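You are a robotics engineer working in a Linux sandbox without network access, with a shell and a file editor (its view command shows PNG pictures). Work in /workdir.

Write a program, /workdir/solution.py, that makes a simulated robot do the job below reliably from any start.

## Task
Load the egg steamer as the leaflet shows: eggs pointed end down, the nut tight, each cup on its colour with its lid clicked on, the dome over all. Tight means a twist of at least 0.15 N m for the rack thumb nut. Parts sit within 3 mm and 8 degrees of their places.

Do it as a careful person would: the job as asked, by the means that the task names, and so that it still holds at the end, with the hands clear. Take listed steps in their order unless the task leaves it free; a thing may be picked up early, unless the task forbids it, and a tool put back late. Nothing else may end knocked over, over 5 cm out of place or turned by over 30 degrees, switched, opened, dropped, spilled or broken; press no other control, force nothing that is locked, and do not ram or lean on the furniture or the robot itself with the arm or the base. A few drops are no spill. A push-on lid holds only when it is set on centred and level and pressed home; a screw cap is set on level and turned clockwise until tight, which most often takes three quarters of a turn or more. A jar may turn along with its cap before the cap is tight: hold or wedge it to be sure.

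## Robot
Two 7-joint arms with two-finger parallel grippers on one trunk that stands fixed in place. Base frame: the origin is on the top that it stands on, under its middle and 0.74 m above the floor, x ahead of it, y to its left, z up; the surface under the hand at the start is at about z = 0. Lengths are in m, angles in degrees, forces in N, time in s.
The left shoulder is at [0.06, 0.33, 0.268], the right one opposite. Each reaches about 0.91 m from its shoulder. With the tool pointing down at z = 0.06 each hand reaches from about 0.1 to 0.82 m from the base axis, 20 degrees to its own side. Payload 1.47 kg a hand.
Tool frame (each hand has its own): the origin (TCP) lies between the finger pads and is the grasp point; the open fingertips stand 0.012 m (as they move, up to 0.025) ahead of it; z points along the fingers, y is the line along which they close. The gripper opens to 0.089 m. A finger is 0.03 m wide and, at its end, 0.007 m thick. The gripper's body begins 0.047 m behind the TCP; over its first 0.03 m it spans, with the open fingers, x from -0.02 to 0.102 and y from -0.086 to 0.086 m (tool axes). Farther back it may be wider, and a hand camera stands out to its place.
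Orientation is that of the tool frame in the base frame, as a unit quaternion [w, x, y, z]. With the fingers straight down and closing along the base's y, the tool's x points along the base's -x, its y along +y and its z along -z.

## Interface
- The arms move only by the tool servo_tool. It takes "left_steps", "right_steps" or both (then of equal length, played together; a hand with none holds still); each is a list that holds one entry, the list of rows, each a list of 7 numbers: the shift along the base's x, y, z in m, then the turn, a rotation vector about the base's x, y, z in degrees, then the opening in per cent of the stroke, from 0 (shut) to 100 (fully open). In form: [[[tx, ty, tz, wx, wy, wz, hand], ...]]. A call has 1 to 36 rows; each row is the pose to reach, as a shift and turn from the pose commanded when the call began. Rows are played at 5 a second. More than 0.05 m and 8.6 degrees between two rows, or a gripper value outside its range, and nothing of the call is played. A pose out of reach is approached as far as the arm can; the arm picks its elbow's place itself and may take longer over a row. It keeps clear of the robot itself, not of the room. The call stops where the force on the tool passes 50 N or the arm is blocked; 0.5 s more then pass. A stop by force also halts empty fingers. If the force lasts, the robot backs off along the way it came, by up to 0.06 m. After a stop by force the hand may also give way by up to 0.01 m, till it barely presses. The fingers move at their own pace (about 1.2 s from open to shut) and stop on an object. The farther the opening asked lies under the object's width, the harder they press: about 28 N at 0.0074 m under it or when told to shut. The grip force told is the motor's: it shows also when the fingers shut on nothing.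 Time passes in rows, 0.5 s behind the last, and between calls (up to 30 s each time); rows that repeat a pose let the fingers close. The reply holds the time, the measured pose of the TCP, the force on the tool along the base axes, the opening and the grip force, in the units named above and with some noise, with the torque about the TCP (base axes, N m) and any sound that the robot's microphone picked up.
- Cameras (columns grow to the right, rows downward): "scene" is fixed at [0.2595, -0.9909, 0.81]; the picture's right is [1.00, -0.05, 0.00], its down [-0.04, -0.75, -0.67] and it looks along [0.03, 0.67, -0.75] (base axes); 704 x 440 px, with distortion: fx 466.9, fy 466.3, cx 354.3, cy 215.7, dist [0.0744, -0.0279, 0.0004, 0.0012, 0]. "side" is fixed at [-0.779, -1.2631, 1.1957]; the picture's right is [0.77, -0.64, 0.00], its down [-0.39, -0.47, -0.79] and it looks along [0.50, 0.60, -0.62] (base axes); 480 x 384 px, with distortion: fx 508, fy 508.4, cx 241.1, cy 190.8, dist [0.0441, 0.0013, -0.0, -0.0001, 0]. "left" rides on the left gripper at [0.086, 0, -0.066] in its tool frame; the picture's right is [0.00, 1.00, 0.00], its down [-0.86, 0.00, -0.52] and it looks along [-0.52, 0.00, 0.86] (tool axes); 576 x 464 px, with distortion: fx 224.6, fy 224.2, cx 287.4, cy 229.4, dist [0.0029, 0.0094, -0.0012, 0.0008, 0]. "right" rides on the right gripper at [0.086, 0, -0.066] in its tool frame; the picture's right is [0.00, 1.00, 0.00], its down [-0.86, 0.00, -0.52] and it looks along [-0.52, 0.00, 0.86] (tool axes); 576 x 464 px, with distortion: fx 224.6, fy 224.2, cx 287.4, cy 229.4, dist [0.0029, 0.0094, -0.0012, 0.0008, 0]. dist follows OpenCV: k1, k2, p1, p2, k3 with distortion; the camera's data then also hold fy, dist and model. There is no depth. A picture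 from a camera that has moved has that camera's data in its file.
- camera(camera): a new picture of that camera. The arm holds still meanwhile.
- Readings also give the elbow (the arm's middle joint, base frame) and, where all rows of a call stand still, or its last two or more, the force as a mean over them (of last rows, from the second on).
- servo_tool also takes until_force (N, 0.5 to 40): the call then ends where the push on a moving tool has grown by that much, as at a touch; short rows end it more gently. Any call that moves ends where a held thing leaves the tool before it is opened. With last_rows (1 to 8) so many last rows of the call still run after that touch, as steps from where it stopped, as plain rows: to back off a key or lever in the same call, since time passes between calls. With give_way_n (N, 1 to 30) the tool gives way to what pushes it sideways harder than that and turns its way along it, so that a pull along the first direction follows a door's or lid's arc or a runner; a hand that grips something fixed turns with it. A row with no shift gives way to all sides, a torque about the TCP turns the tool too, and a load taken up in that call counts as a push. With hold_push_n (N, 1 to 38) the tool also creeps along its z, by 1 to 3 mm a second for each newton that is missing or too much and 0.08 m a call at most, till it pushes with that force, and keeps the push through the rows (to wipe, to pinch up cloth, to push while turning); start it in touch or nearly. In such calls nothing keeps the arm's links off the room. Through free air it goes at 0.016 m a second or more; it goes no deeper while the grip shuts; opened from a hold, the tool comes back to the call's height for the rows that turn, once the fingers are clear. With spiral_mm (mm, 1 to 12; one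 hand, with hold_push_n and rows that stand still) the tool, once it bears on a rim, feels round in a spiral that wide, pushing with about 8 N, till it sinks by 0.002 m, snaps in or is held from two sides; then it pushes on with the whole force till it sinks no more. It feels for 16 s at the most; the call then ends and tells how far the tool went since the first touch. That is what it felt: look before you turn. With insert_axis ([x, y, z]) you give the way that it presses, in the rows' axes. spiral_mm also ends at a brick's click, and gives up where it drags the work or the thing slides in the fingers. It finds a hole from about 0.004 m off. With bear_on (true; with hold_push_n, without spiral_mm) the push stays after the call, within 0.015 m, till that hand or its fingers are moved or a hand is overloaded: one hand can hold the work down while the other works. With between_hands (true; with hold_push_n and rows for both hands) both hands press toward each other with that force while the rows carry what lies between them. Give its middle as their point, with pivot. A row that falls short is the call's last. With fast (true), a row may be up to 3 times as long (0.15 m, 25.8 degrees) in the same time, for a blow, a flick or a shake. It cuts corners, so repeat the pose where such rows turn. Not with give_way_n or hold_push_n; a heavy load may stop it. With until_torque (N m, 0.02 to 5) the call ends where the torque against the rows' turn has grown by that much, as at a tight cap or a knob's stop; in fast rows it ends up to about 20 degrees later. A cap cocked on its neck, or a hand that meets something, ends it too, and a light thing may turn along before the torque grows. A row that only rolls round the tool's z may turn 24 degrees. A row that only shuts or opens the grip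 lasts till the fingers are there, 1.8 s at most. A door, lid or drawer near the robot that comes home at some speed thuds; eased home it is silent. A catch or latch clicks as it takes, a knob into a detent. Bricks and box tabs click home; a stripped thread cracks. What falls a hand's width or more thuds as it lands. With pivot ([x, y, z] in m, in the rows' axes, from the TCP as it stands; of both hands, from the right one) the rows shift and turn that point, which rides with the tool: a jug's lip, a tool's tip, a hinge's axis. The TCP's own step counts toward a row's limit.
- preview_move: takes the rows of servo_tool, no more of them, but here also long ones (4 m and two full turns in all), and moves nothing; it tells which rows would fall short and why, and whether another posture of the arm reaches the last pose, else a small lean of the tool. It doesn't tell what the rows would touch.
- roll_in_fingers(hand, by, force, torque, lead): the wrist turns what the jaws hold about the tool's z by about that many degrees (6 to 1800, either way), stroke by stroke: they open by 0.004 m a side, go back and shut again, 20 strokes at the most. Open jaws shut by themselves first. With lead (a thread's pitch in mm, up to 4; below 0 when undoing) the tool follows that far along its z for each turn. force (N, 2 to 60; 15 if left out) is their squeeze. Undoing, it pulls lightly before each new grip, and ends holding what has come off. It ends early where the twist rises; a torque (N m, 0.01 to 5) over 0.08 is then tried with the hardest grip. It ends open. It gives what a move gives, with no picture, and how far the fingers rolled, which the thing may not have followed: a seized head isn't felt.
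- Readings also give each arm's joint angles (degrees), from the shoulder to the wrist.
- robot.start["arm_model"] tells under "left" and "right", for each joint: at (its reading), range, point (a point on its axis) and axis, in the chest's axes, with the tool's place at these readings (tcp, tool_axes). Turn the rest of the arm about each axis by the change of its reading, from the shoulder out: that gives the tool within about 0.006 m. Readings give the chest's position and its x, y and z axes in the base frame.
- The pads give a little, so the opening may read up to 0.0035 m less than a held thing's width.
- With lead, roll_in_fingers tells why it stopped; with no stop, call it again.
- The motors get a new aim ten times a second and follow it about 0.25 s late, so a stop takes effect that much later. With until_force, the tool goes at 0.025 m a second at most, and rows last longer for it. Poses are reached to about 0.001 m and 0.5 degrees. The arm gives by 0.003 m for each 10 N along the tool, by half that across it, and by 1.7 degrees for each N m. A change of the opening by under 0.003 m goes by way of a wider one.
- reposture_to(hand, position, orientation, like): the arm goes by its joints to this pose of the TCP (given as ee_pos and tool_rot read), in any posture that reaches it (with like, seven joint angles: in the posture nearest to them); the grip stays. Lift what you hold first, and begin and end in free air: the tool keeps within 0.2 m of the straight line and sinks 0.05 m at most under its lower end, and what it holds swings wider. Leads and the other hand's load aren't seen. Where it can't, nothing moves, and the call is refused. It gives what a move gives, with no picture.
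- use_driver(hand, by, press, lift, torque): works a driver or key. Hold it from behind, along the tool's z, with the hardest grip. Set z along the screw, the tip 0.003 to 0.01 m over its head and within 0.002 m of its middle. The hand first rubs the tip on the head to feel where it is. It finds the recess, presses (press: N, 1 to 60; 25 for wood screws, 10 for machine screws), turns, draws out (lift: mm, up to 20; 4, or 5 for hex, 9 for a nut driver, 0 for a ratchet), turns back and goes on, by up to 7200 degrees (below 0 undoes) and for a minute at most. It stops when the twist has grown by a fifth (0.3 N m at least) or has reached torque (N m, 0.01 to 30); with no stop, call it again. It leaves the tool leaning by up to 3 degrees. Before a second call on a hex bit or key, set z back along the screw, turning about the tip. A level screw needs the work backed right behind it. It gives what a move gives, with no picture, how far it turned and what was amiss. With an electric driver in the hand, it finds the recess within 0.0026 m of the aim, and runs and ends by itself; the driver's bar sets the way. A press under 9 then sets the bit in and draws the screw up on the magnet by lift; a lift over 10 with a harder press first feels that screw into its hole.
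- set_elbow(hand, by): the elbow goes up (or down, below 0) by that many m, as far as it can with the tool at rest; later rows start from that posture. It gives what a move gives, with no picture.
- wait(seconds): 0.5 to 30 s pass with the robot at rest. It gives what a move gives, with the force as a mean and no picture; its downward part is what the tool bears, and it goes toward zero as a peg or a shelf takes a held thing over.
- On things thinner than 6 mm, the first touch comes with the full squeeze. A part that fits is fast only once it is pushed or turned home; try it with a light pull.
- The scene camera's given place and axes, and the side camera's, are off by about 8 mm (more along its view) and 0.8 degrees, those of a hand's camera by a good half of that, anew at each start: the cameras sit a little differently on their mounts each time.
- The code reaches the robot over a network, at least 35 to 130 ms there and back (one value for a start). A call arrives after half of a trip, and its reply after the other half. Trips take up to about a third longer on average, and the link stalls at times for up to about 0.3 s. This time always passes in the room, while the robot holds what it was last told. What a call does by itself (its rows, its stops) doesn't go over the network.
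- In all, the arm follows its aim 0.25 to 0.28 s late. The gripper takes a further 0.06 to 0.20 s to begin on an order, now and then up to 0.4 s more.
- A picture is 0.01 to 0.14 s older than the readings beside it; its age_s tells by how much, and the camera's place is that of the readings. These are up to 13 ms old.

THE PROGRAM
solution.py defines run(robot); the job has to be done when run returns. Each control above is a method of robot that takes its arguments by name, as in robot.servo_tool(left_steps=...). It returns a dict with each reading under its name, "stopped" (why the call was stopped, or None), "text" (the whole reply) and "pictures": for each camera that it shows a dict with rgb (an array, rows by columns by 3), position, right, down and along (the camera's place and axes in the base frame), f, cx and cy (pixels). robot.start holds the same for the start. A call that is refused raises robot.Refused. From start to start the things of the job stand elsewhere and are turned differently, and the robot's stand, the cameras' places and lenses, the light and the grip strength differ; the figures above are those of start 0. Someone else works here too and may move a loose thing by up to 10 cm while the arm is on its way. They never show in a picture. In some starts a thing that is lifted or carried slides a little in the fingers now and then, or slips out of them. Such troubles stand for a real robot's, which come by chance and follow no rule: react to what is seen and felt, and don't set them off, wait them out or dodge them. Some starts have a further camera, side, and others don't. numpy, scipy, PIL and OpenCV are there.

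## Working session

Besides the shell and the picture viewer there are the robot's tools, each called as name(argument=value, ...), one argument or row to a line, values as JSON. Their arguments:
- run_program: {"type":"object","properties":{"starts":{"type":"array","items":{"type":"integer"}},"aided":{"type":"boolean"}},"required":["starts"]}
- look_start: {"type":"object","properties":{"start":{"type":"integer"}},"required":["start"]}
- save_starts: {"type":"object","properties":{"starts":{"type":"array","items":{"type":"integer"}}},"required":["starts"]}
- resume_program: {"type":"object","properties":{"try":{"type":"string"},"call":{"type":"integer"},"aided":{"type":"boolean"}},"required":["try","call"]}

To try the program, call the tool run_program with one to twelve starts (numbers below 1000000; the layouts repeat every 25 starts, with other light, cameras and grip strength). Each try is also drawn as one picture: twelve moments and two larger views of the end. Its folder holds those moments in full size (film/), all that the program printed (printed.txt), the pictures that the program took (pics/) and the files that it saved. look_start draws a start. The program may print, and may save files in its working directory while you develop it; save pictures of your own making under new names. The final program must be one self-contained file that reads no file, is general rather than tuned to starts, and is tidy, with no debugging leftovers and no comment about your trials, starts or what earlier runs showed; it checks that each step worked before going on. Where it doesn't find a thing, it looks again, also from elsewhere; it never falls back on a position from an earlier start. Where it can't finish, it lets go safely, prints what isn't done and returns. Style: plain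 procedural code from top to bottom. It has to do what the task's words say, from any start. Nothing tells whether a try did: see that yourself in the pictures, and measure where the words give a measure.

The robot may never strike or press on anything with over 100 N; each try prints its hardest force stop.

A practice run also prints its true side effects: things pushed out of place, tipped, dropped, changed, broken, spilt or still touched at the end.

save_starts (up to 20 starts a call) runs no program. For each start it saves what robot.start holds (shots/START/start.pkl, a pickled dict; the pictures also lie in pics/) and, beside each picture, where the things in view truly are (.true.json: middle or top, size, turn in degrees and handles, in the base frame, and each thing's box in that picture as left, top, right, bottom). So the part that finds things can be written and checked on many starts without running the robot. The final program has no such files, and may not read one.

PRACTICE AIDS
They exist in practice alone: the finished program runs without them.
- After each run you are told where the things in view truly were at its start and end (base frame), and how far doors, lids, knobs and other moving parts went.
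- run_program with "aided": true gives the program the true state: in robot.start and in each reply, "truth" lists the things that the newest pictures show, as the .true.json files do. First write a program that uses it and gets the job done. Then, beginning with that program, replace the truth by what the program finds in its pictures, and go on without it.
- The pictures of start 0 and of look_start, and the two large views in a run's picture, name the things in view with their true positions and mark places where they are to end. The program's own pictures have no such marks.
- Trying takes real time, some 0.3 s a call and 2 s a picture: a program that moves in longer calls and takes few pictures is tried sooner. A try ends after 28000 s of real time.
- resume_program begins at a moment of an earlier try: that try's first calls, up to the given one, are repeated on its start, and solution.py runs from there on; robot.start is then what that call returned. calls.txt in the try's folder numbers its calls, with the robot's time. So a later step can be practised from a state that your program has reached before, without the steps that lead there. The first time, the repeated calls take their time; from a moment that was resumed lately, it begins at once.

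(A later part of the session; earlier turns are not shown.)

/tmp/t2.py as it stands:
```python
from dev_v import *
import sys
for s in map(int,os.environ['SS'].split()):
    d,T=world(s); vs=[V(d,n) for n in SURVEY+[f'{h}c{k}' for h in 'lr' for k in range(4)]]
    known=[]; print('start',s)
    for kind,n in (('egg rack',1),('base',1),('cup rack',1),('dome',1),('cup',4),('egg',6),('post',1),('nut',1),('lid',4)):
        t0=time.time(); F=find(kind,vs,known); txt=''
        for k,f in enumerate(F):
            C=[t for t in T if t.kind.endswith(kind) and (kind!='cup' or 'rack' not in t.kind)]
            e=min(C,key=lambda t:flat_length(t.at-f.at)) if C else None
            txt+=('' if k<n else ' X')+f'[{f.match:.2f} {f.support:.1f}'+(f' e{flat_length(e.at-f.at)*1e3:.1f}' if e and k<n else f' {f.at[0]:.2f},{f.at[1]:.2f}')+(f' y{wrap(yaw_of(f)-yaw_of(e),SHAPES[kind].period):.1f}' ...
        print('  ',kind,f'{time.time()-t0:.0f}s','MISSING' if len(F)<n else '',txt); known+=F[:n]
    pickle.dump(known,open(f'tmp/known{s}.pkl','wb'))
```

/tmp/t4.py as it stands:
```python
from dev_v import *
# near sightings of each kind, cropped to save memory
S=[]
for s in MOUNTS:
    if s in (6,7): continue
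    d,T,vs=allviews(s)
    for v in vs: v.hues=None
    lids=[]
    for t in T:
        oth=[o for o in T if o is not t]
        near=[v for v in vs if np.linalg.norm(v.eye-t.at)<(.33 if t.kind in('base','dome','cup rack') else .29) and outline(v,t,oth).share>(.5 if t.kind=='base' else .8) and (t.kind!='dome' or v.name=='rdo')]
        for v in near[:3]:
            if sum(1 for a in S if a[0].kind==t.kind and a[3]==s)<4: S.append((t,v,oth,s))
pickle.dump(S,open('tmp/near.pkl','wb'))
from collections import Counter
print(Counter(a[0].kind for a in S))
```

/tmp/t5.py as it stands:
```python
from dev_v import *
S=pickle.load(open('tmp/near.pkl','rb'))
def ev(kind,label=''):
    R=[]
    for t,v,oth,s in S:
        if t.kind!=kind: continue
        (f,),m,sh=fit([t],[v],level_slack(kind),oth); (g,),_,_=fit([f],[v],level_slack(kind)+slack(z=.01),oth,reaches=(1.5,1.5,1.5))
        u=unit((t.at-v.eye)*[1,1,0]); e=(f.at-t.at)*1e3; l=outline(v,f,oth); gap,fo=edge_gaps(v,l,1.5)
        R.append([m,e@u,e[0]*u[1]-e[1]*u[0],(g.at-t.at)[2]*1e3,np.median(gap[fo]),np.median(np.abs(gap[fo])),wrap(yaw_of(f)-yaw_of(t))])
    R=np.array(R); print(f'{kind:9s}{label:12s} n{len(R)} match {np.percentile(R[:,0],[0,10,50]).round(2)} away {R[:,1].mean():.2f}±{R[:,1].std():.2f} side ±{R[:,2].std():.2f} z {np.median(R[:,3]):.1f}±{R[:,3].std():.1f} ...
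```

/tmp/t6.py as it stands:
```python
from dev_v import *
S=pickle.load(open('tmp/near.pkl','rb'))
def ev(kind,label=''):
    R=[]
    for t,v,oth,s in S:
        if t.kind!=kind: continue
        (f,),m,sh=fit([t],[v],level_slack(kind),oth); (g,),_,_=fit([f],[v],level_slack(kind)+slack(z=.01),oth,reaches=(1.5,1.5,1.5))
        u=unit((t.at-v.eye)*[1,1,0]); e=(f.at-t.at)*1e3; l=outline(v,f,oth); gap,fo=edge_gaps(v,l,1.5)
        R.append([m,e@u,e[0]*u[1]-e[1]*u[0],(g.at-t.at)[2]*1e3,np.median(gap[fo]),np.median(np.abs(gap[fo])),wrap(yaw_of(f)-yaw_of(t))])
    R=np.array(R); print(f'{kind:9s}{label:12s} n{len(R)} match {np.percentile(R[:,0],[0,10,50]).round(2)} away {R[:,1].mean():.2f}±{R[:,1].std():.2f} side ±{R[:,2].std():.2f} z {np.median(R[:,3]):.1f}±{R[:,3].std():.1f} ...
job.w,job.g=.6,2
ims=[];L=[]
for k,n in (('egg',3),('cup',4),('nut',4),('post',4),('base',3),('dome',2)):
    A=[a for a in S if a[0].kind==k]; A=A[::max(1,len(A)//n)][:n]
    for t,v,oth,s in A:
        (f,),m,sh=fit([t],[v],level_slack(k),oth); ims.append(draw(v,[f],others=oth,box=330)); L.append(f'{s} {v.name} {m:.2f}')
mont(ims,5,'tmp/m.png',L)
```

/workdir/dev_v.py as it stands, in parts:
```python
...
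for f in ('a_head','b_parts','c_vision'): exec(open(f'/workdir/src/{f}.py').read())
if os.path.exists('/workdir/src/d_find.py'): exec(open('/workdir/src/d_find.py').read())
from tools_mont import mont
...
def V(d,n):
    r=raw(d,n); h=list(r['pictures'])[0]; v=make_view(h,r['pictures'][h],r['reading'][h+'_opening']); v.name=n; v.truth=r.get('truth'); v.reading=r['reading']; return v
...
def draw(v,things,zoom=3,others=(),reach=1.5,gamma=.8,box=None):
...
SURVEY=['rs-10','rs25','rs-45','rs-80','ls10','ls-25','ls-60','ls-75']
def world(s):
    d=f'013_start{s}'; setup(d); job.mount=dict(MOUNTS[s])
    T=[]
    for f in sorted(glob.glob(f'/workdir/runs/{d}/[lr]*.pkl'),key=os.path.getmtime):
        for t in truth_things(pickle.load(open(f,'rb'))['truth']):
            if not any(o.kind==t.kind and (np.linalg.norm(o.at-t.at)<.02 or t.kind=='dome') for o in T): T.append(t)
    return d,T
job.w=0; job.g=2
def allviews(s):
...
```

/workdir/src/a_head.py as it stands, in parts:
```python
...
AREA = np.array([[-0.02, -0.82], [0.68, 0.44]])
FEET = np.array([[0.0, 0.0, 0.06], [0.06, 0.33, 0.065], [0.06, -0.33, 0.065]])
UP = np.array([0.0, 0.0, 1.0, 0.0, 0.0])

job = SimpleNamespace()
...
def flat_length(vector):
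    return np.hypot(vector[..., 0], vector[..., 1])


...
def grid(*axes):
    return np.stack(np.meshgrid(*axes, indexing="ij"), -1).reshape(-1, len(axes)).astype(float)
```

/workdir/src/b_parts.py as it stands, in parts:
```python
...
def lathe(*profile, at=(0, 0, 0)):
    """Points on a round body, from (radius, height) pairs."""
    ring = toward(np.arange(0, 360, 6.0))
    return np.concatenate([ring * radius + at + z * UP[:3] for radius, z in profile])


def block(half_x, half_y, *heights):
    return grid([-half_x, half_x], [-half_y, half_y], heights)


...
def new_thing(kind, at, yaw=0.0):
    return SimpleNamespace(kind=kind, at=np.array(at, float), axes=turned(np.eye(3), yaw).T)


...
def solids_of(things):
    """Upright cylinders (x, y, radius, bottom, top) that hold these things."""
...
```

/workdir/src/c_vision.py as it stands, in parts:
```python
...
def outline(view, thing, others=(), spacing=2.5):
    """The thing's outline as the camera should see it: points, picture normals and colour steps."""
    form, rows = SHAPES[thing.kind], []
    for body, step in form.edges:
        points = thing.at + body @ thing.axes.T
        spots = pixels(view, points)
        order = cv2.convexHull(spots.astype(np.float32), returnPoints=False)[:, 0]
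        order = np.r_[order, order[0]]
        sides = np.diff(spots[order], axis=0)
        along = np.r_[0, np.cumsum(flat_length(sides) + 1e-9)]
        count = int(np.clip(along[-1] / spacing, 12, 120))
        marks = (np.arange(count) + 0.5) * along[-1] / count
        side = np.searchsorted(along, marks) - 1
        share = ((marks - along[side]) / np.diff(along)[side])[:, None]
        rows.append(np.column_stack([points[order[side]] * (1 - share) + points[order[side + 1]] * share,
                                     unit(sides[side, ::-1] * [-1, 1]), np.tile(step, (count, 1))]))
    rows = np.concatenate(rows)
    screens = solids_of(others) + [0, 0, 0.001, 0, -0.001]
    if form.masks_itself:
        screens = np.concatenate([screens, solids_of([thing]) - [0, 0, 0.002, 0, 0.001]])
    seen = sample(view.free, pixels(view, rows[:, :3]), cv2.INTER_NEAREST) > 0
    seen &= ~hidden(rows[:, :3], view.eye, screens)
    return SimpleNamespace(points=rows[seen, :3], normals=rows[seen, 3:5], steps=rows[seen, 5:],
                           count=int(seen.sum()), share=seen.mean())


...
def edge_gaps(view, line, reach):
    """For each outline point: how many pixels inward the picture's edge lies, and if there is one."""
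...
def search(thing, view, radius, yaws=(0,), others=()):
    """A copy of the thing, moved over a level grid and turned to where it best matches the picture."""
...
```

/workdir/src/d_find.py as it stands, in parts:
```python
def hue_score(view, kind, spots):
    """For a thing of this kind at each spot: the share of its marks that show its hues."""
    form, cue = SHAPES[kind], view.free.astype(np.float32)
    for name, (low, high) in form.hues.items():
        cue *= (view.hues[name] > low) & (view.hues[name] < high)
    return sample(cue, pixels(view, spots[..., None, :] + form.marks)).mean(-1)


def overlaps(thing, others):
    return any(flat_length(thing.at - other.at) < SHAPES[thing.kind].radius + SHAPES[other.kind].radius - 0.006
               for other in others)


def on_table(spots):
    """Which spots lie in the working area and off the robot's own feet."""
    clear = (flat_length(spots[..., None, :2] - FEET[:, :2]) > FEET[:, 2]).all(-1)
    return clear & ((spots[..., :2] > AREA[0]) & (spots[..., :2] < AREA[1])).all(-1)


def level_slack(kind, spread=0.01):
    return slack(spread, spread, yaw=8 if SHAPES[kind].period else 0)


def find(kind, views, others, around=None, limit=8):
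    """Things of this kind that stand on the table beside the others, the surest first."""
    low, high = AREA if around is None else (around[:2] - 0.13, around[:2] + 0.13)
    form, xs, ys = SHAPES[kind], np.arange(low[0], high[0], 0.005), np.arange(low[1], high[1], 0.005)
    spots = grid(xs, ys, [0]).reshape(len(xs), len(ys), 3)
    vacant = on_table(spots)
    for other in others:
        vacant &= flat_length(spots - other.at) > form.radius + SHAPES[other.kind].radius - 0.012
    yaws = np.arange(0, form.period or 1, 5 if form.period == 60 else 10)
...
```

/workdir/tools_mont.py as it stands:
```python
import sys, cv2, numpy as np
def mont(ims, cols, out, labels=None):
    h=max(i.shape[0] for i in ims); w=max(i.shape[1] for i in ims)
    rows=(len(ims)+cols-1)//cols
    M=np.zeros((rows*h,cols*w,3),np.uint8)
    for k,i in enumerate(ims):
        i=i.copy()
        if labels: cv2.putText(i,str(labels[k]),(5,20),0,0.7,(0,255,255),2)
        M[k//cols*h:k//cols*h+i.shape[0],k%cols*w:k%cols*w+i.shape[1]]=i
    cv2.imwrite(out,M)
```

View /workdir/tmp/m.png

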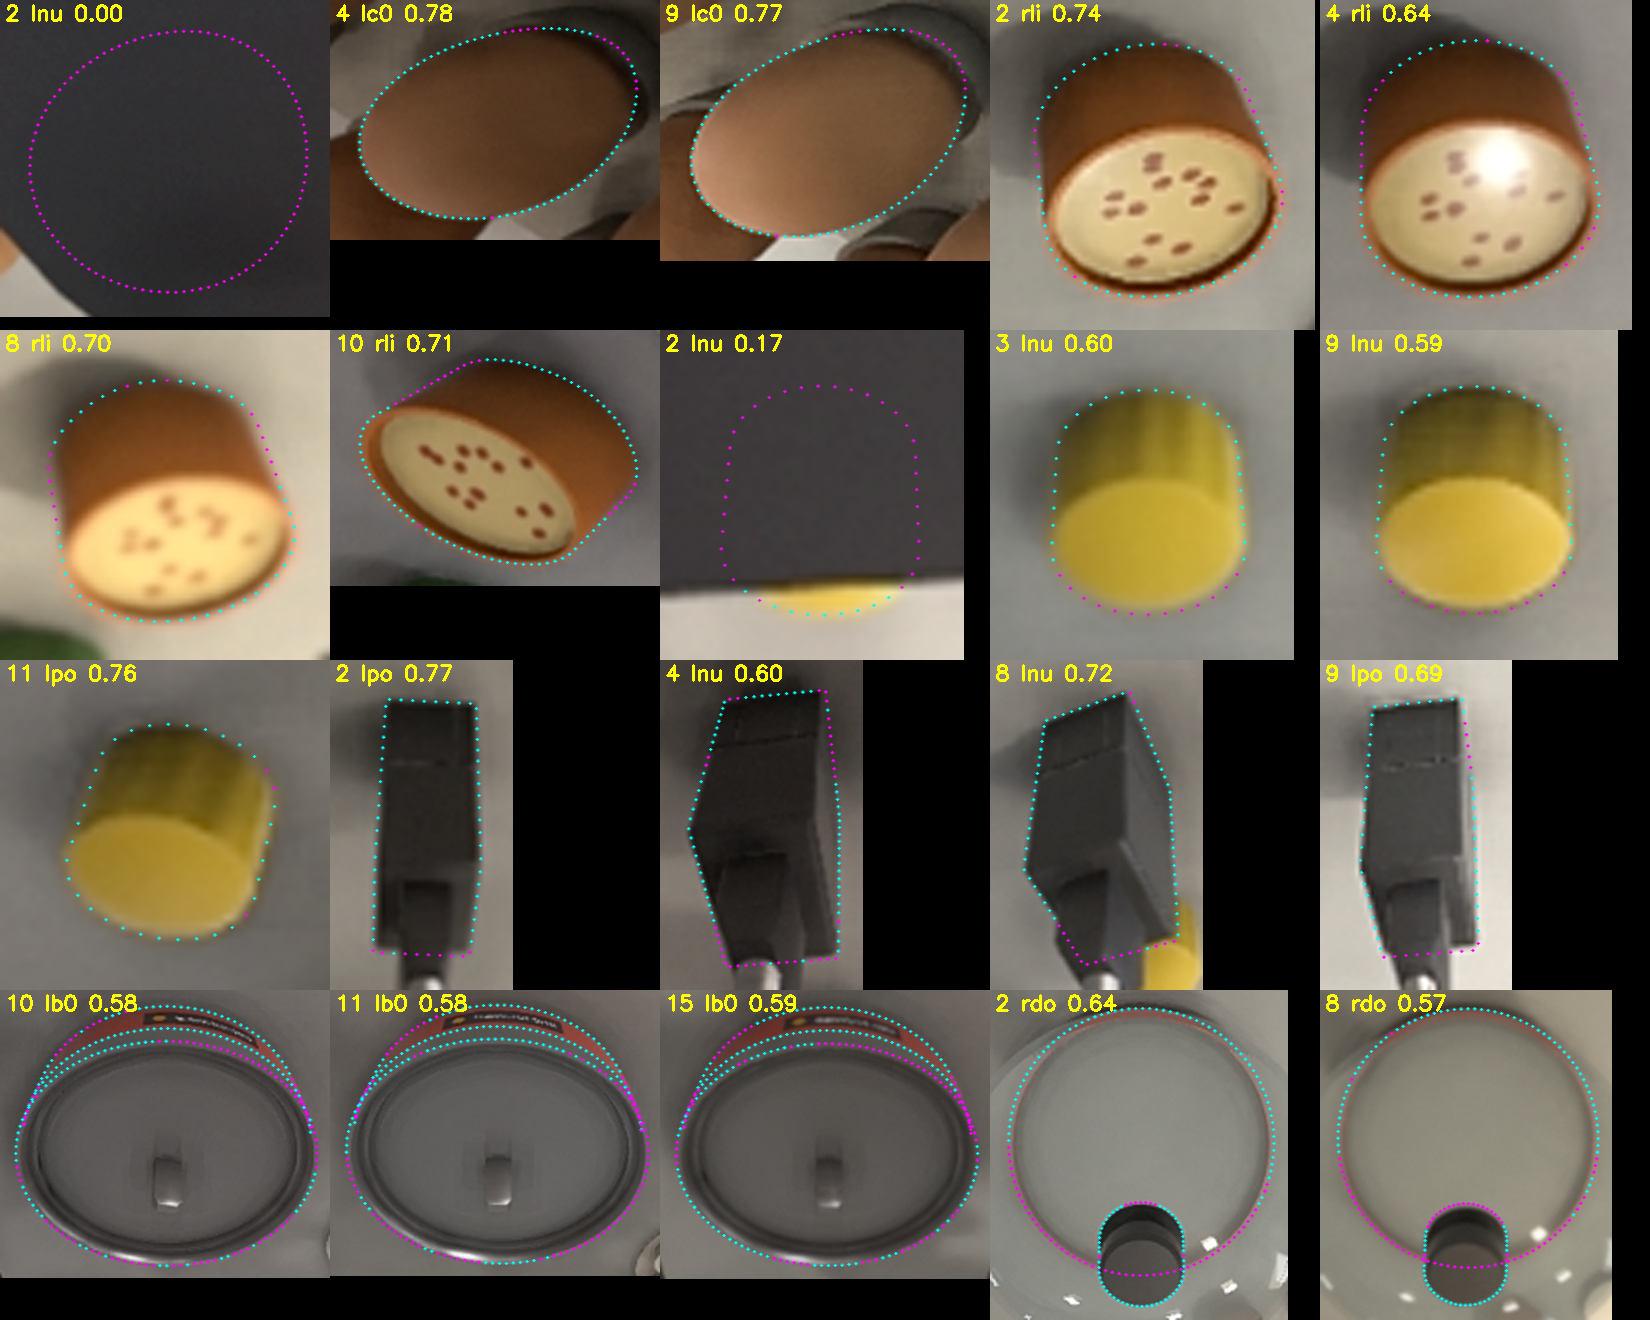

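```bash
cd /workdir; python3 - <<'E'
s=open('src/a_head.py').read()
s=s.replace("FEET = np.array([[0.0, 0.0, 0.06], [0.06, 0.33, 0.065], [0.06, -0.33, 0.065]])\n",'''# The robot's own trunk and arm columns, as upright cylinders (x, y, radius, bottom, top).
STAND = np.array([[0.0, 0.0, 0.054, 0, 0.06], [0.022, 0.0, 0.04, 0.06, 0.112], [-0.02, 0.0, 0.04, 0.06, 0.112],
                  [-0.07, 0.0, 0.04, 0.06, 0.5]]
                 + [[0.06, y, *rest] for y in (0.33, -0.33)
                    for rest in ((0.063, 0, 0.014), (0.048, 0, 0.16), (0.06, 0.16, 0.33))])
''')
open('src/a_head.py','w').write(s)
s=open('src/d_find.py').read()
s=s.replace('''    clear = (flat_length(spots[..., None, :2] - FEET[:, :2]) > FEET[:, 2]).all(-1)''','''    feet = STAND[STAND[:, 3] == 0]
    clear = (flat_length(spots[..., None, :2] - feet[:, :2]) > feet[:, 2]).all(-1)''')
open('src/d_find.py','w').write(s)
s=open('src/c_vision.py').read()
s=s.replace("screens = solids_of(others) + [0, 0, 0.001, 0, -0.001]","screens = np.concatenate([STAND, solids_of(others) + [0, 0, 0.001, 0, -0.001]])")
open('src/c_vision.py','w').write(s)
E
sed -i 's/^job.w=0; job.g=2/job.w=.6; job.g=2/' dev_v.py
export OMP_NUM_THREADS=1 OPENBLAS_NUM_THREADS=1; (SS="2 8" python3 - < /tmp/t2.py > /tmp/o1 2>&1 &  SS="10 7" python3 - < /tmp/t2.py > /tmp/o2 2>&1; wait); cat /tmp/o1 /tmp/o2
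```

```text
start 2
   egg rack 25s  [0.97 9.8 e1.1 y-0.0]
   base 8s MISSING 
   cup rack 7s  [0.80 5.5 e1.5 y0.2]
   dome 4s  [0.78 1.9 e0.2]
   cup 5s  [0.84 1.8 e1.2][0.83 1.7 e1.3][0.86 1.4 e0.6][0.84 1.0 e0.6]
   egg 4s  [0.80 4.4 e0.5][0.77 3.7 e1.0][0.75 3.6 e0.6][0.70 2.4 e1.1][0.69 2.2 e0.9][0.62 1.8 e1.0]
   post 12s  [0.77 2.3 e1.1 y3.0]
   nut 3s  [0.83 1.4 e0.2]
   lid 6s MISSING 
start 8
   egg rack 24s  [0.84 7.4 e0.9 y-0.2]
   base 6s  [0.60 1.5 e1.2]
   cup rack 4s  [0.64 3.8 e1.6 y0.3]
   dome 2s  [0.65 1.3 e1.0]
   cup 8s  [0.72 1.4 e1.2][0.79 1.3 e0.7][0.73 1.1 e1.2][0.67 1.1 e2.0]
   egg 3s  [0.67 4.6 e0.5][0.66 3.8 e0.5][0.54 2.3 e1.2][0.63 2.2 e0.9][0.56 2.2 e0.4][0.71 1.3 e0.4]
   post 12s  [0.62 1.5 e0.3 y-0.5]
   nut 2s  [0.62 1.1 e2.4]
   lid 5s MISSING [0.90 1.5 0.21,-0.56]
start 10
   egg rack 29s  [0.96 9.6 e0.6 y-0.0]
   base 7s  [0.55 1.8 e1.9]
   cup rack 5s  [0.77 4.7 e1.1 y0.1]
   dome 3s  [0.77 1.8 e0.2]
   cup 2s  [0.83 3.1 e1.7][0.93 2.1 e1.0][0.77 1.5 e1.0][0.74 1.1 e1.0]
   egg 6s  [0.77 4.1 e0.6][0.76 3.5 e0.9][0.78 2.7 e0.8][0.73 2.5 e0.6][0.65 1.9 e1.0][0.79 1.8 e0.7]
   post 9s  [0.68 2.6 e0.6 y-0.3]
   nut 2s  [0.82 2.3 e0.2]
   lid 7s MISSING 
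start 7
   egg rack 20s  [0.94 9.2 e0.6 y0.0]
   base 4s MISSING 
   cup rack 6s  [0.76 4.8 e0.7 y0.4]
   dome 3s  [0.77 1.8 e1.1]
   cup 4s  [0.90 1.8 e0.7][0.81 1.7 e1.1][0.83 1.6 e0.4][0.81 1.3 e0.7]
   egg 7s  [0.85 5.0 e0.6][0.83 4.6 e0.7][0.79 3.7 e0.6][0.76 2.7 e0.3][0.63 2.5 e0.6][0.70 2.3 e0.8]
   post 9s  [0.66 1.6 e0.1 y-2.8]
   nut 1s  [0.71 1.3 e1.6]
   lid 6s MISSING 
```

```bash
cd /workdir; python3 - <<'E'
from dev_v import *
ims=[];L=[]
for s in (2,8):
    d,T=world(s); v=V(d,'rs-80')
    ims.append(np.clip((v.hues['light'][:380]-.8)*400,0,255).astype(np.uint8)[...,None].repeat(3,2)); L.append(str(s))
    xs,ys=np.arange(0,.45,.005),np.arange(-.8,-.4,.005); sp=grid(xs,ys,[0]).reshape(len(xs),len(ys),3)
    sc=cv2.GaussianBlur(hue_score(v,'lid',sp),(0,0),1.2)
    pk=np.argwhere((sc==cv2.dilate(sc,np.ones((11,11))))&(sc>.25)); G=[]
    for i,j in sorted(pk,key=lambda p:-sc[tuple(p)])[:6]:
        g=search(new_thing('lid',sp[i,j]),v,.012); (f,),m,sh=fit([g],[v],level_slack('lid')); print(s,sp[i,j],sc[i,j],g.at,f.at,m,sh,on_table(f.at)); G.append(f)
    ims.append(draw(v,G[:4],box=500)); L.append('')
mont(ims,2,'tmp/m.png',L)
E
```

```text
2 [ 0.23  -0.685  0.   ] 0.8164145 [ 0.23   -0.6827  0.    ] [ 0.2295 -0.6832  0.    ] 0.8571428571428571 1.0 True
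2 [ 0.235 -0.585  0.   ] 0.8129294 [ 0.2325 -0.5875  0.    ] [ 0.2331 -0.5864  0.    ] 0.813953488372093 1.0 True
2 [ 0.145 -0.68   0.   ] 0.8046703 [ 0.145  -0.6778  0.    ] [ 0.1449 -0.6785  0.    ] 0.8723404255319149 1.0 True
2 [ 0.04  -0.515  0.   ] 0.8034816 [ 0.04   -0.5124  0.    ] [ 0.0412 -0.5133  0.    ] 0.8421052631578947 1.0 True
2 [ 0.38 -0.48  0.  ] 0.7092488 [ 0.3891 -0.4709  0.    ] [ 0.3873 -0.4661  0.    ] 0.20512820512820512 1.0 True
2 [ 0.395 -0.405  0.   ] 0.5347218 [ 0.3983 -0.4083  0.    ] [ 0.3993 -0.4057  0.    ] 0.20588235294117646 0.9032258064516129 True
8 [ 0.21 -0.56  0.  ] 0.8629231 [ 0.21   -0.5625  0.    ] [ 0.2097 -0.5616  0.    ] 0.825 1.0 True
8 [ 0.365 -0.49   0.   ] 0.8618327 [ 0.371 -0.481  0.   ] [ 0.3739 -0.4795  0.    ] 0.28205128205128205 1.0 True
8 [ 0.17  -0.705  0.   ] 0.8361561 [ 0.17  -0.705  0.   ] [ 0.1707 -0.7052  0.    ] 0.875 1.0 True
8 [ 0.115 -0.585  0.   ] 0.81192064 [ 0.1174 -0.585   0.    ] [ 0.1177 -0.5844  0.    ] 0.8536585365853658 1.0 True
8 [ 0.065 -0.69   0.   ] 0.7974513 [ 0.0673 -0.69    0.    ] [ 0.0674 -0.6904  0.    ] 0.8695652173913043 1.0 True
```

View /workdir/tmp/m.png

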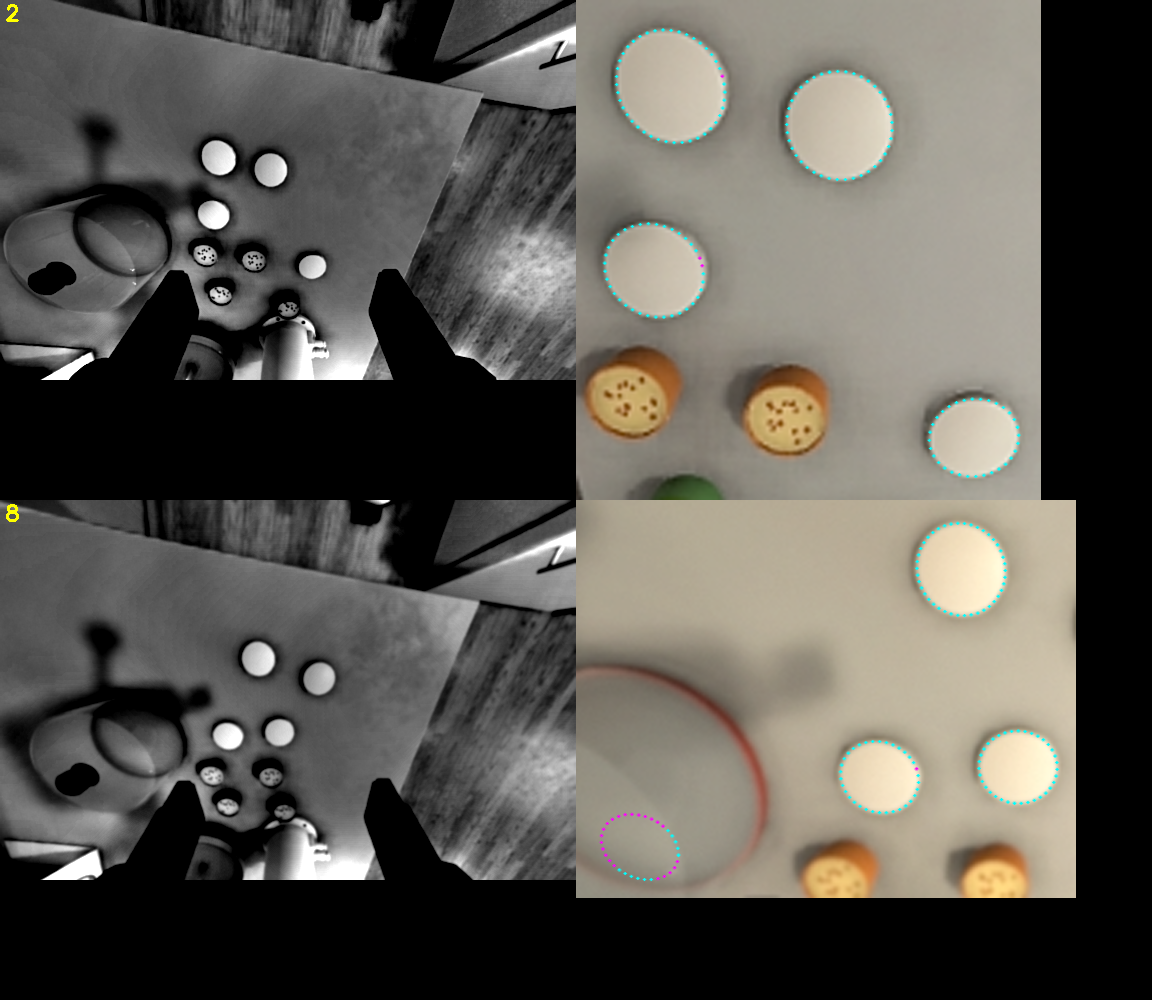

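```bash
cd /workdir; python3 - <<'E'
s=open('src/d_find.py').read()
i=s.index('def find(')
s=s[:i]+'''def find(kind, views, others, around=None):
    """Things of this kind that stand on the table beside the others, the surest first."""
    low, high = AREA if around is None else (around[:2] - 0.15, around[:2] + 0.15)
    form, xs, ys = SHAPES[kind], np.arange(low[0], high[0], 0.005), np.arange(low[1], high[1], 0.005)
    spots = grid(xs, ys, [0]).reshape(len(xs), len(ys), 3)
    vacant = on_table(spots)
    for other in others:
        vacant &= flat_length(spots - other.at) > form.radius + SHAPES[other.kind].radius - 0.012
    maps = [hue_score(view, kind, spots) for view in views]
    maps = np.array([np.maximum(cv2.GaussianBlur(m, (0, 0), 0.5 + form.radius * 15)
                                - 0.8 * cv2.GaussianBlur(m, (0, 0), 2 + form.radius * 200), 0) for m in maps])
    total = maps.sum(0) * vacant
    window = np.ones([2 * int(form.radius / 0.005) + 1] * 2, np.uint8)
    peaks = np.argwhere((total == cv2.dilate(total, window)) & (total > 0.03))
    yaws = np.arange(0, form.period or 1, 5 if form.period == 60 else 12)
    found = []
    for i, j in sorted(peaks, key=lambda peak: -total[tuple(peak)])[:4 if form.radius > 0.05 else 14]:
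        guess = new_thing(kind, spots[i, j])
        sights = [outline(view, guess, others, spacing=8).share for view in views]
        seeing = [view for view, share in zip(views, sights) if share > 0.3]
        for k in np.argsort(-maps[:, i, j] * sights)[:2]:
            guess = search(new_thing(kind, spots[i, j]), views[k], 0.007 + 0.2 * form.radius, yaws, others)
            (guess,), match, share = fit([guess], [views[k]], level_slack(kind), others)
            if match > 0.45 and share > 0.35 and on_table(guess.at):
                (guess,), guess_match, _ = fit([guess], seeing if job.calibrated else [views[k]], level_slack(kind), others)
                guess.match = guess_match
                guess.support = guess_match * total[i, j]
                found += [guess] * bool(guess_match > 0.4)
                break
    kept = []
    for guess in sorted(found, key=lambda guess: -guess.support):
        if not overlaps(guess, kept + list(others)):
            kept.append(guess)
    return kept

'''
open('src/d_find.py','w').write(s)
E
echo "job.calibrated=True" >> dev_v.py
export OMP_NUM_THREADS=1 OPENBLAS_NUM_THREADS=1; (SS="2 8 3 4 5 15" python3 - < /tmp/t2.py > /tmp/o1 2>&1 &  SS="10 7 6 9 11" python3 - < /tmp/t2.py > /tmp/o2 2>&1; wait); cat /tmp/o1 /tmp/o2 | grep -E "start|MISS|X|base|lid|post"
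```

```text
start 2
   base 6s MISSING 
   post 4s  [0.77 3.0 e1.1 y3.1]
   lid 3s MISSING 
start 8
   base 5s  [0.62 1.0 e1.2]
   post 5s  [0.55 2.3 e0.6 y4.3]
   lid 4s MISSING [0.88 1.9 0.17,-0.71]
start 3
   base 4s  [0.59 0.9 e0.4]
   post 6s  [0.72 1.7 e0.7 y5.1]
   lid 3s MISSING [0.89 2.4 0.32,-0.71]
start 4
   base 4s  [0.55 0.8 e0.7]
   post 5s  [0.77 2.8 e0.3 y-1.7]
   lid 5s MISSING [0.95 2.6 0.38,-0.63]
start 5
   base 4s  [0.47 0.5 e1.8]
   post 3s  [0.70 2.7 e0.7 y-3.6]
   nut 2s MISSING 
   lid 3s MISSING [0.93 2.6 0.38,-0.55][0.93 2.6 0.29,-0.67]
start 15
   base 4s  [0.51 0.7 e1.0]
   post 3s  [0.68 1.9 e1.8 y1.3]
   lid 2s MISSING [0.57 1.6 0.47,-0.60]
start 10
   base 7s  [0.58 1.0 e1.6]
   post 4s  [0.68 3.6 e0.5 y-1.2]
   lid 3s MISSING [0.95 2.4 0.38,-0.60][0.95 2.3 0.32,-0.50]
start 7
   base 4s  [0.61 0.7 e0.1]
   post 5s  [0.40 1.5 e4.6 y-84.7]
   lid 3s MISSING 
start 6
   base 4s  [0.61 0.7 e1.1]
   post 7s  [0.70 3.2 e0.4 y1.7]
   lid 3s MISSING 
start 9
   base 4s  [0.66 0.8 e0.2]
   post 4s  [0.73 2.0 e1.1 y-4.2]
   lid 5s MISSING 
start 11
   base 5s  [0.52 0.7 e1.1]
   post 4s  [0.80 3.6 e0.5 y1.8]
   lid 2s MISSING [0.90 2.6 0.45,-0.60][0.94 2.4 0.37,-0.49]
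```

```bash
cd /workdir; python3 - <<'E'
from dev_v import *
s=2
d,T=world(s); vs=[V(d,n) for n in SURVEY+[f'{h}c{k}' for h in 'lr' for k in range(4)]]
kind='lid'; form=SHAPES[kind]
xs,ys=np.arange(AREA[0,0],AREA[1,0],.005),np.arange(AREA[0,1],AREA[1,1],.005); sp=grid(xs,ys,[0]).reshape(len(xs),len(ys),3)
ims=[]
for kind in ('lid','base'):
    form=SHAPES[kind]
    maps=[hue_score(v,kind,sp) for v in vs]
    maps = np.array([np.maximum(cv2.GaussianBlur(m, (0, 0), 0.5 + form.radius * 15)- 0.8 * cv2.GaussianBlur(m, (0, 0), 2 + form.radius * 200), 0) for m in maps])
    t=maps.sum(0); print(t.max()); ims.append(cv2.resize(cv2.applyColorMap((t/t.max()*255).astype(np.uint8),2)[::-1,::-1],None,fx=3,fy=3))
mont(ims,2,'tmp/m.png')
t=[t for t in T if t.kind=='base'][0]
for v in vs: 
    (f,),m,sh=fit([t],[v],level_slack('base'),[o for o in T if o is not t]); print(v.name,round(m,2),round(sh,2),hue_score(v,'base',t.at).round(2),((f.at-t.at)*1e3).round(1))
E
```

```text
6.787771
1.5518813
rs-10 0.69 0.6 0.18 [0.7 0.9 0. ]
rs25 0.65 0.65 0.12 [ 0.7 -0.   0. ]
rs-45 0.67 0.36 0.18 [2.4 1.1 0. ]
rs-80 0.78 0.29 0.14 [0.9 2.  0. ]
ls10 0.82 0.08 0.17 [-0.4 -1.1  0. ]
ls-25 0.72 0.21 0.25 [-0.3 -0.2  0. ]
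ls-60 0.6 0.21 0.21 [0.4 0.7 0. ]
ls-75 0.41 0.3 0.0 [ 2.  -1.6  0. ]
lc0 0.94 0.26 0.3 [-0.8 -0.9  0. ]
lc1 0.79 0.3 0.32 [-0.1 -0.3  0. ]
lc2 0.0 0.0 0.0 [0. 0. 0.]
lc3 0.5 0.03 0.17 [ 0.7 -0.4  0. ]
rc0 0.0 0.01 0.0 [0. 0. 0.]
rc1 0.89 0.22 0.19 [-0.6 -0.6  0. ]
rc2 0.86 0.27 0.22 [-0.1 -0.8  0. ]
rc3 0.44 0.03 0.17 [ 1.2 -1.1  0. ]
```

View /workdir/tmp/m.png

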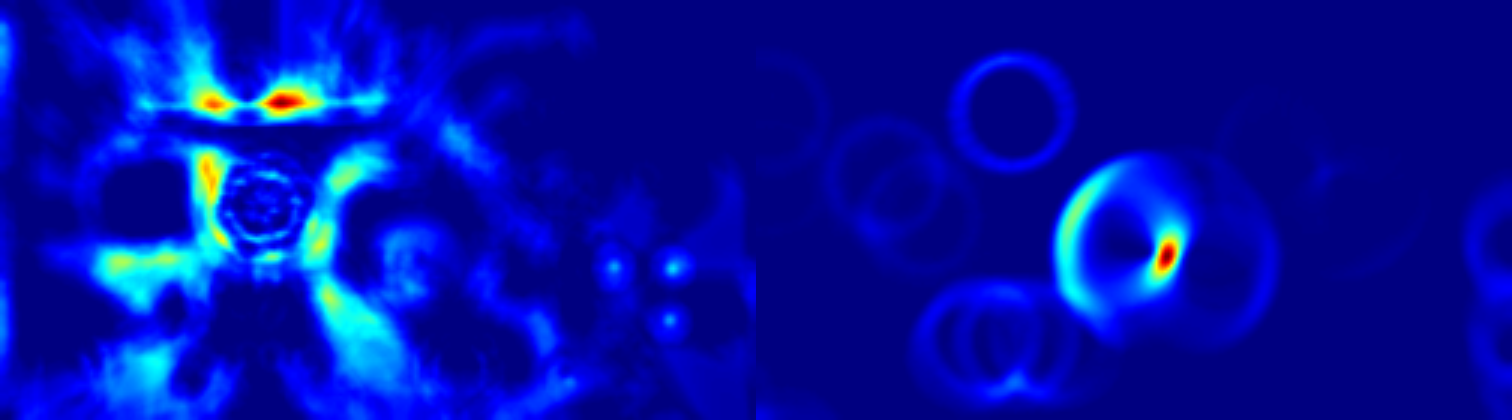

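```bash
cd /workdir; python3 - <<'E'
s=open('src/d_find.py').read()
i=s.index('def find(')
s=s[:i]+'''def likely_spots(kind, views, others, around):
    """Vacant spots on the table where the pictures show the hues of this kind of thing."""
    low, high = AREA if around is None else (around[:2] - 0.15, around[:2] + 0.15)
    radius, xs, ys = SHAPES[kind].radius, np.arange(low[0], high[0], 0.005), np.arange(low[1], high[1], 0.005)
    spots = grid(xs, ys, [0]).reshape(len(xs), len(ys), 3)
    votes = 0
    for view in views:
        score = hue_score(view, kind, spots)
        votes += np.maximum(cv2.GaussianBlur(score, (0, 0), 0.5 + radius * 15)
                            - 0.8 * cv2.GaussianBlur(score, (0, 0), 2 + radius * 200), 0)
    votes *= on_table(spots)
    for other in others:
        votes *= flat_length(spots - other.at) > radius + SHAPES[other.kind].radius - 0.012
    peaks = votes == cv2.dilate(votes, np.ones([2 * int(radius / 0.005) + 1] * 2, np.uint8))
    peaks &= votes > (0.03 if kind == "base" else 0.25)
    return spots[peaks][np.argsort(-votes[peaks])][:4 if radius > 0.05 else 60]


def find(kind, views, others, around=None):
    """Things of this kind that stand on the table beside the others, the surest first."""
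    form, found = SHAPES[kind], []
    yaws = np.arange(0, form.period or 1, 5 if form.period == 60 else 12)
    for spot in likely_spots(kind, views, others, around):
        shares = np.array([outline(view, new_thing(kind, spot), others, spacing=8).share for view in views])
        merits = shares * [hue_score(view, kind, spot) / np.linalg.norm(spot - view.eye) for view in views]
        seeing = [view for view, share in zip(views, shares) if share > 0.2]
        for view in [views[k] for k in np.argsort(-merits)[:2] if merits[k] > 0]:
            guess = search(new_thing(kind, spot), view, 0.007 + 0.2 * form.radius, yaws, others)
            (guess,), match, share = fit([guess], [view], level_slack(kind), others)
            if match > 0.45 and share > 0.2:
                (guess,), match, _ = fit([guess], seeing if job.calibrated else [view], level_slack(kind), others)
                hue = max(hue_score(view, kind, guess.at) for view in seeing + [view])
                if match > 0.4 and on_table(guess.at) and hue > (0.08 if kind == "base" else 0.5):
                    guess.match = match
                    found.append((match * shares.sum() / (shares.sum() + 0.5), guess))
                    break
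    kept = []
    for _, guess in sorted(found, key=lambda pair: -pair[0]):
        if not overlaps(guess, kept + list(others)):
            kept.append(guess)
    return kept

'''
open('src/d_find.py','w').write(s)
E
sed -i 's/ {f.support:.1f}//' /tmp/t2.py
export OMP_NUM_THREADS=1 OPENBLAS_NUM_THREADS=1; (SS="2 8 3 4 5 15" python3 - < /tmp/t2.py > /tmp/o1 2>&1 &  SS="10 7 6 9 11" python3 - < /tmp/t2.py > /tmp/o2 2>&1; wait); cat /tmp/o1 /tmp/o2 | grep -E "start|MISS|X|lid|post|rror"
```

```text
start 2
   post 14s  [0.77 e1.1 y3.1]
   lid 9s  [0.95 0.15,-0.68][0.92 0.23,-0.68][0.94 0.04,-0.51][0.92 0.23,-0.59]
start 8
   post 12s  [0.54 e0.2 y-1.5]
   lid 9s  [0.90 0.21,-0.56][0.85 0.17,-0.71][0.88 0.12,-0.58][0.85 0.07,-0.69]
start 3
   post 13s  [0.72 e0.7 y5.1]
   lid 8s  [0.94 0.06,-0.69][0.89 0.32,-0.71][0.91 0.24,-0.60][0.93 0.12,-0.60]
start 4
   post 16s  [0.77 e0.3 y-1.5]
   lid 10s  [0.95 0.38,-0.63][0.93 0.28,-0.60][0.95 0.15,-0.69][0.94 0.16,-0.59]
start 5
   post 12s  [0.66 e1.2 y-3.6]
   nut 1s MISSING 
   lid 8s  [0.93 0.38,-0.55][0.93 0.29,-0.67][0.95 0.19,-0.72][0.93 0.15,-0.59]
start 15
   post 9s  [0.68 e1.8 y1.3]
   lid 6s  [0.87 0.21,-0.60][0.86 0.24,-0.50][0.84 0.16,-0.50][0.57 0.47,-0.60]
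start 10
   post 13s  [0.66 e0.6 y-1.0]
   lid 8s  [0.95 0.38,-0.60][0.95 0.32,-0.50][0.93 0.20,-0.59][0.92 0.17,-0.48]
start 7
   post 14s  [0.65 e0.1 y-2.9]
   nut 2s MISSING 
   lid 12s  [0.95 0.16,-0.71][0.95 0.23,-0.59][0.94 0.08,-0.68][0.93 0.14,-0.59]
start 6
   post 15s  [0.70 e0.4 y1.7]
   lid 8s  [0.94 0.28,-0.68][0.94 0.37,-0.63][0.95 0.17,-0.70][0.93 0.14,-0.59]
start 9
   post 16s  [0.73 e1.1 y-4.2]
   lid 8s  [0.95 0.14,-0.66][0.92 0.23,-0.60][0.93 0.06,-0.58][0.92 0.14,-0.57]
start 11
   post 14s  [0.80 e0.5 y1.7]
   lid 8s  [0.94 0.37,-0.49][0.90 0.45,-0.60][0.93 0.21,-0.50][0.93 0.13,-0.53]
```

```bash
cd /workdir; python3 - < /tmp/t4.py; cat /tmp/t5.py - > /tmp/t6.py <<'E'
from scipy.optimize import minimize
def tune(kind,make,x0,step=.0005,iters=3):
    A=[a for a in S if a[0].kind==kind]
    A=[a for a in A if fit([a[0]],[a[1]],level_slack(kind),a[2])[1]>.4][:14]
    P=[fit([t],[v],level_slack(kind),oth)[0][0] for t,v,oth,s in A]
    def sc(x):
        SHAPES[kind].edges=make(*x); R=[]
        for p,(t,v,oth,s) in zip(P,A):
            (f,),m,sh=fit([p],[v],level_slack(kind),reaches=(1.5,1.5)); l=outline(v,f,oth); g,fo=edge_gaps(v,l,1.5); R.append(np.mean(fo*np.exp(-.5*(g/.4)**2)))
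        return np.mean(R)
    x=np.array(x0,float); best=sc(x); b0=best
    for it in range(iters):
        for k in range(len(x)):
            for sg in (1,-1):
                while True:
                    y=x.copy(); y[k]+=sg*step; b=sc(y)
                    if b>best+.001: x,best=y,b
                    else: break
        step/=2
    SHAPES[kind].edges=make(*x); print(kind,x.round(4),round(b0,3),round(best,3)); ev(kind)
if os.environ['SS']=='a':
    tune('nut',lambda r,h,z:[(lathe((r,z),(r,h)),YELLOW)],[.0128,.018,0])
    tune('nut',lambda r,h,z:[(lathe((r,z),(r,h)),YELLOW),(lathe((r,h)),(.5,0,.85))],[.0128,.018,0])
    tune('cup',lambda r0,r1,r2,h:[(lathe((r0,0),(r1,.004),(r2,h)),YELLOW)],[.02,.022,.023,.03])
    tune('cup',lambda r0,r1,r2,h,ri,zi:[(lathe((r0,0),(r1,.004),(r2,h)),YELLOW),(lathe((ri,zi)),(.85,0,.5))],[.02,.022,.023,.03,.0205,.029])
else:
    tune('post',lambda a,b,h:[(block(a,b,0,h),DARK)],[.0128,.0095,.048])
    tune('dome',lambda r,h,rf,zf,rk,zk:[(lathe((r,0),(r,h)),(-.4,.9,0)),(lathe((rf,zf),(rk,zk)),DARK)],[.084,.0088,.0176,.124,.0158,.149])
    tune('egg',lambda r,k,z,h:[(lathe(*[(r*np.sin(a)*(1+k*100*np.cos(a)),z+h*np.cos(a)) for a in np.linspace(0,np.pi,25)]),TINT['orange'])],[.0212,.0015,.0323,.029],.0004)
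E
export OMP_NUM_THREADS=1 OPENBLAS_NUM_THREADS=1; (SS=a python3 - < /tmp/t6.py > /tmp/o1 2>/dev/null &  SS=b python3 - < /tmp/t6.py > /tmp/o2 2>/dev/null; wait); cat /tmp/o1 /tmp/o2
```

```text
Counter({'egg': 30, 'cup': 28, 'egg rack': 27, 'cup rack': 15, 'post': 14, 'dome': 9, 'nut': 8, 'base': 6})
nut [0.0124 0.0172 0.0002] 0.543 0.887
nut                   n8 match [0.83 0.84 0.87] away 0.73±0.69 side ±0.56 z 0.3±0.6 gap -0.05 |0.13| yaw 0.0
nut [0.0124 0.0172 0.    ] 0.551 0.893
nut                   n8 match [0.89 0.89 0.91] away 0.89±0.66 side ±0.55 z 0.2±0.4 gap -0.02 |0.11| yaw 0.0
cup [0.0191 0.0217 0.023  0.0302] 0.69 0.723
cup                   n28 match [0.66 0.74 0.83] away -1.32±0.64 side ±0.55 z -0.2±1.0 gap 0.01 |0.24| yaw 0.0
cup [0.0185 0.0216 0.0229 0.0308 0.0205 0.029 ] 0.609 0.674
cup                   n28 match [0.62 0.71 0.79] away -1.74±0.70 side ±0.54 z -0.2±1.0 gap 0.03 |0.26| yaw 0.0
post [0.0128 0.0091 0.0475] 0.579 0.698
post                  n14 match [0.43 0.54 0.75] away 0.40±0.61 side ±0.54 z 0.1±0.8 gap 0.01 |0.13| yaw 0.5
dome [0.085  0.0082 0.0178 0.1238 0.0153 0.148 ] 0.418 0.62
dome                  n9 match [0.63 0.65 0.75] away 0.27±0.35 side ±0.31 z -0.1±0.2 gap 0.01 |0.23| yaw 0.0
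egg [0.0212 0.0015 0.0323 0.029 ] 0.786 0.786
egg                   n30 match [0.73 0.77 0.86] away 0.40±0.58 side ±0.62 z 0.2±0.5 gap -0.05 |0.16| yaw 0.0
```

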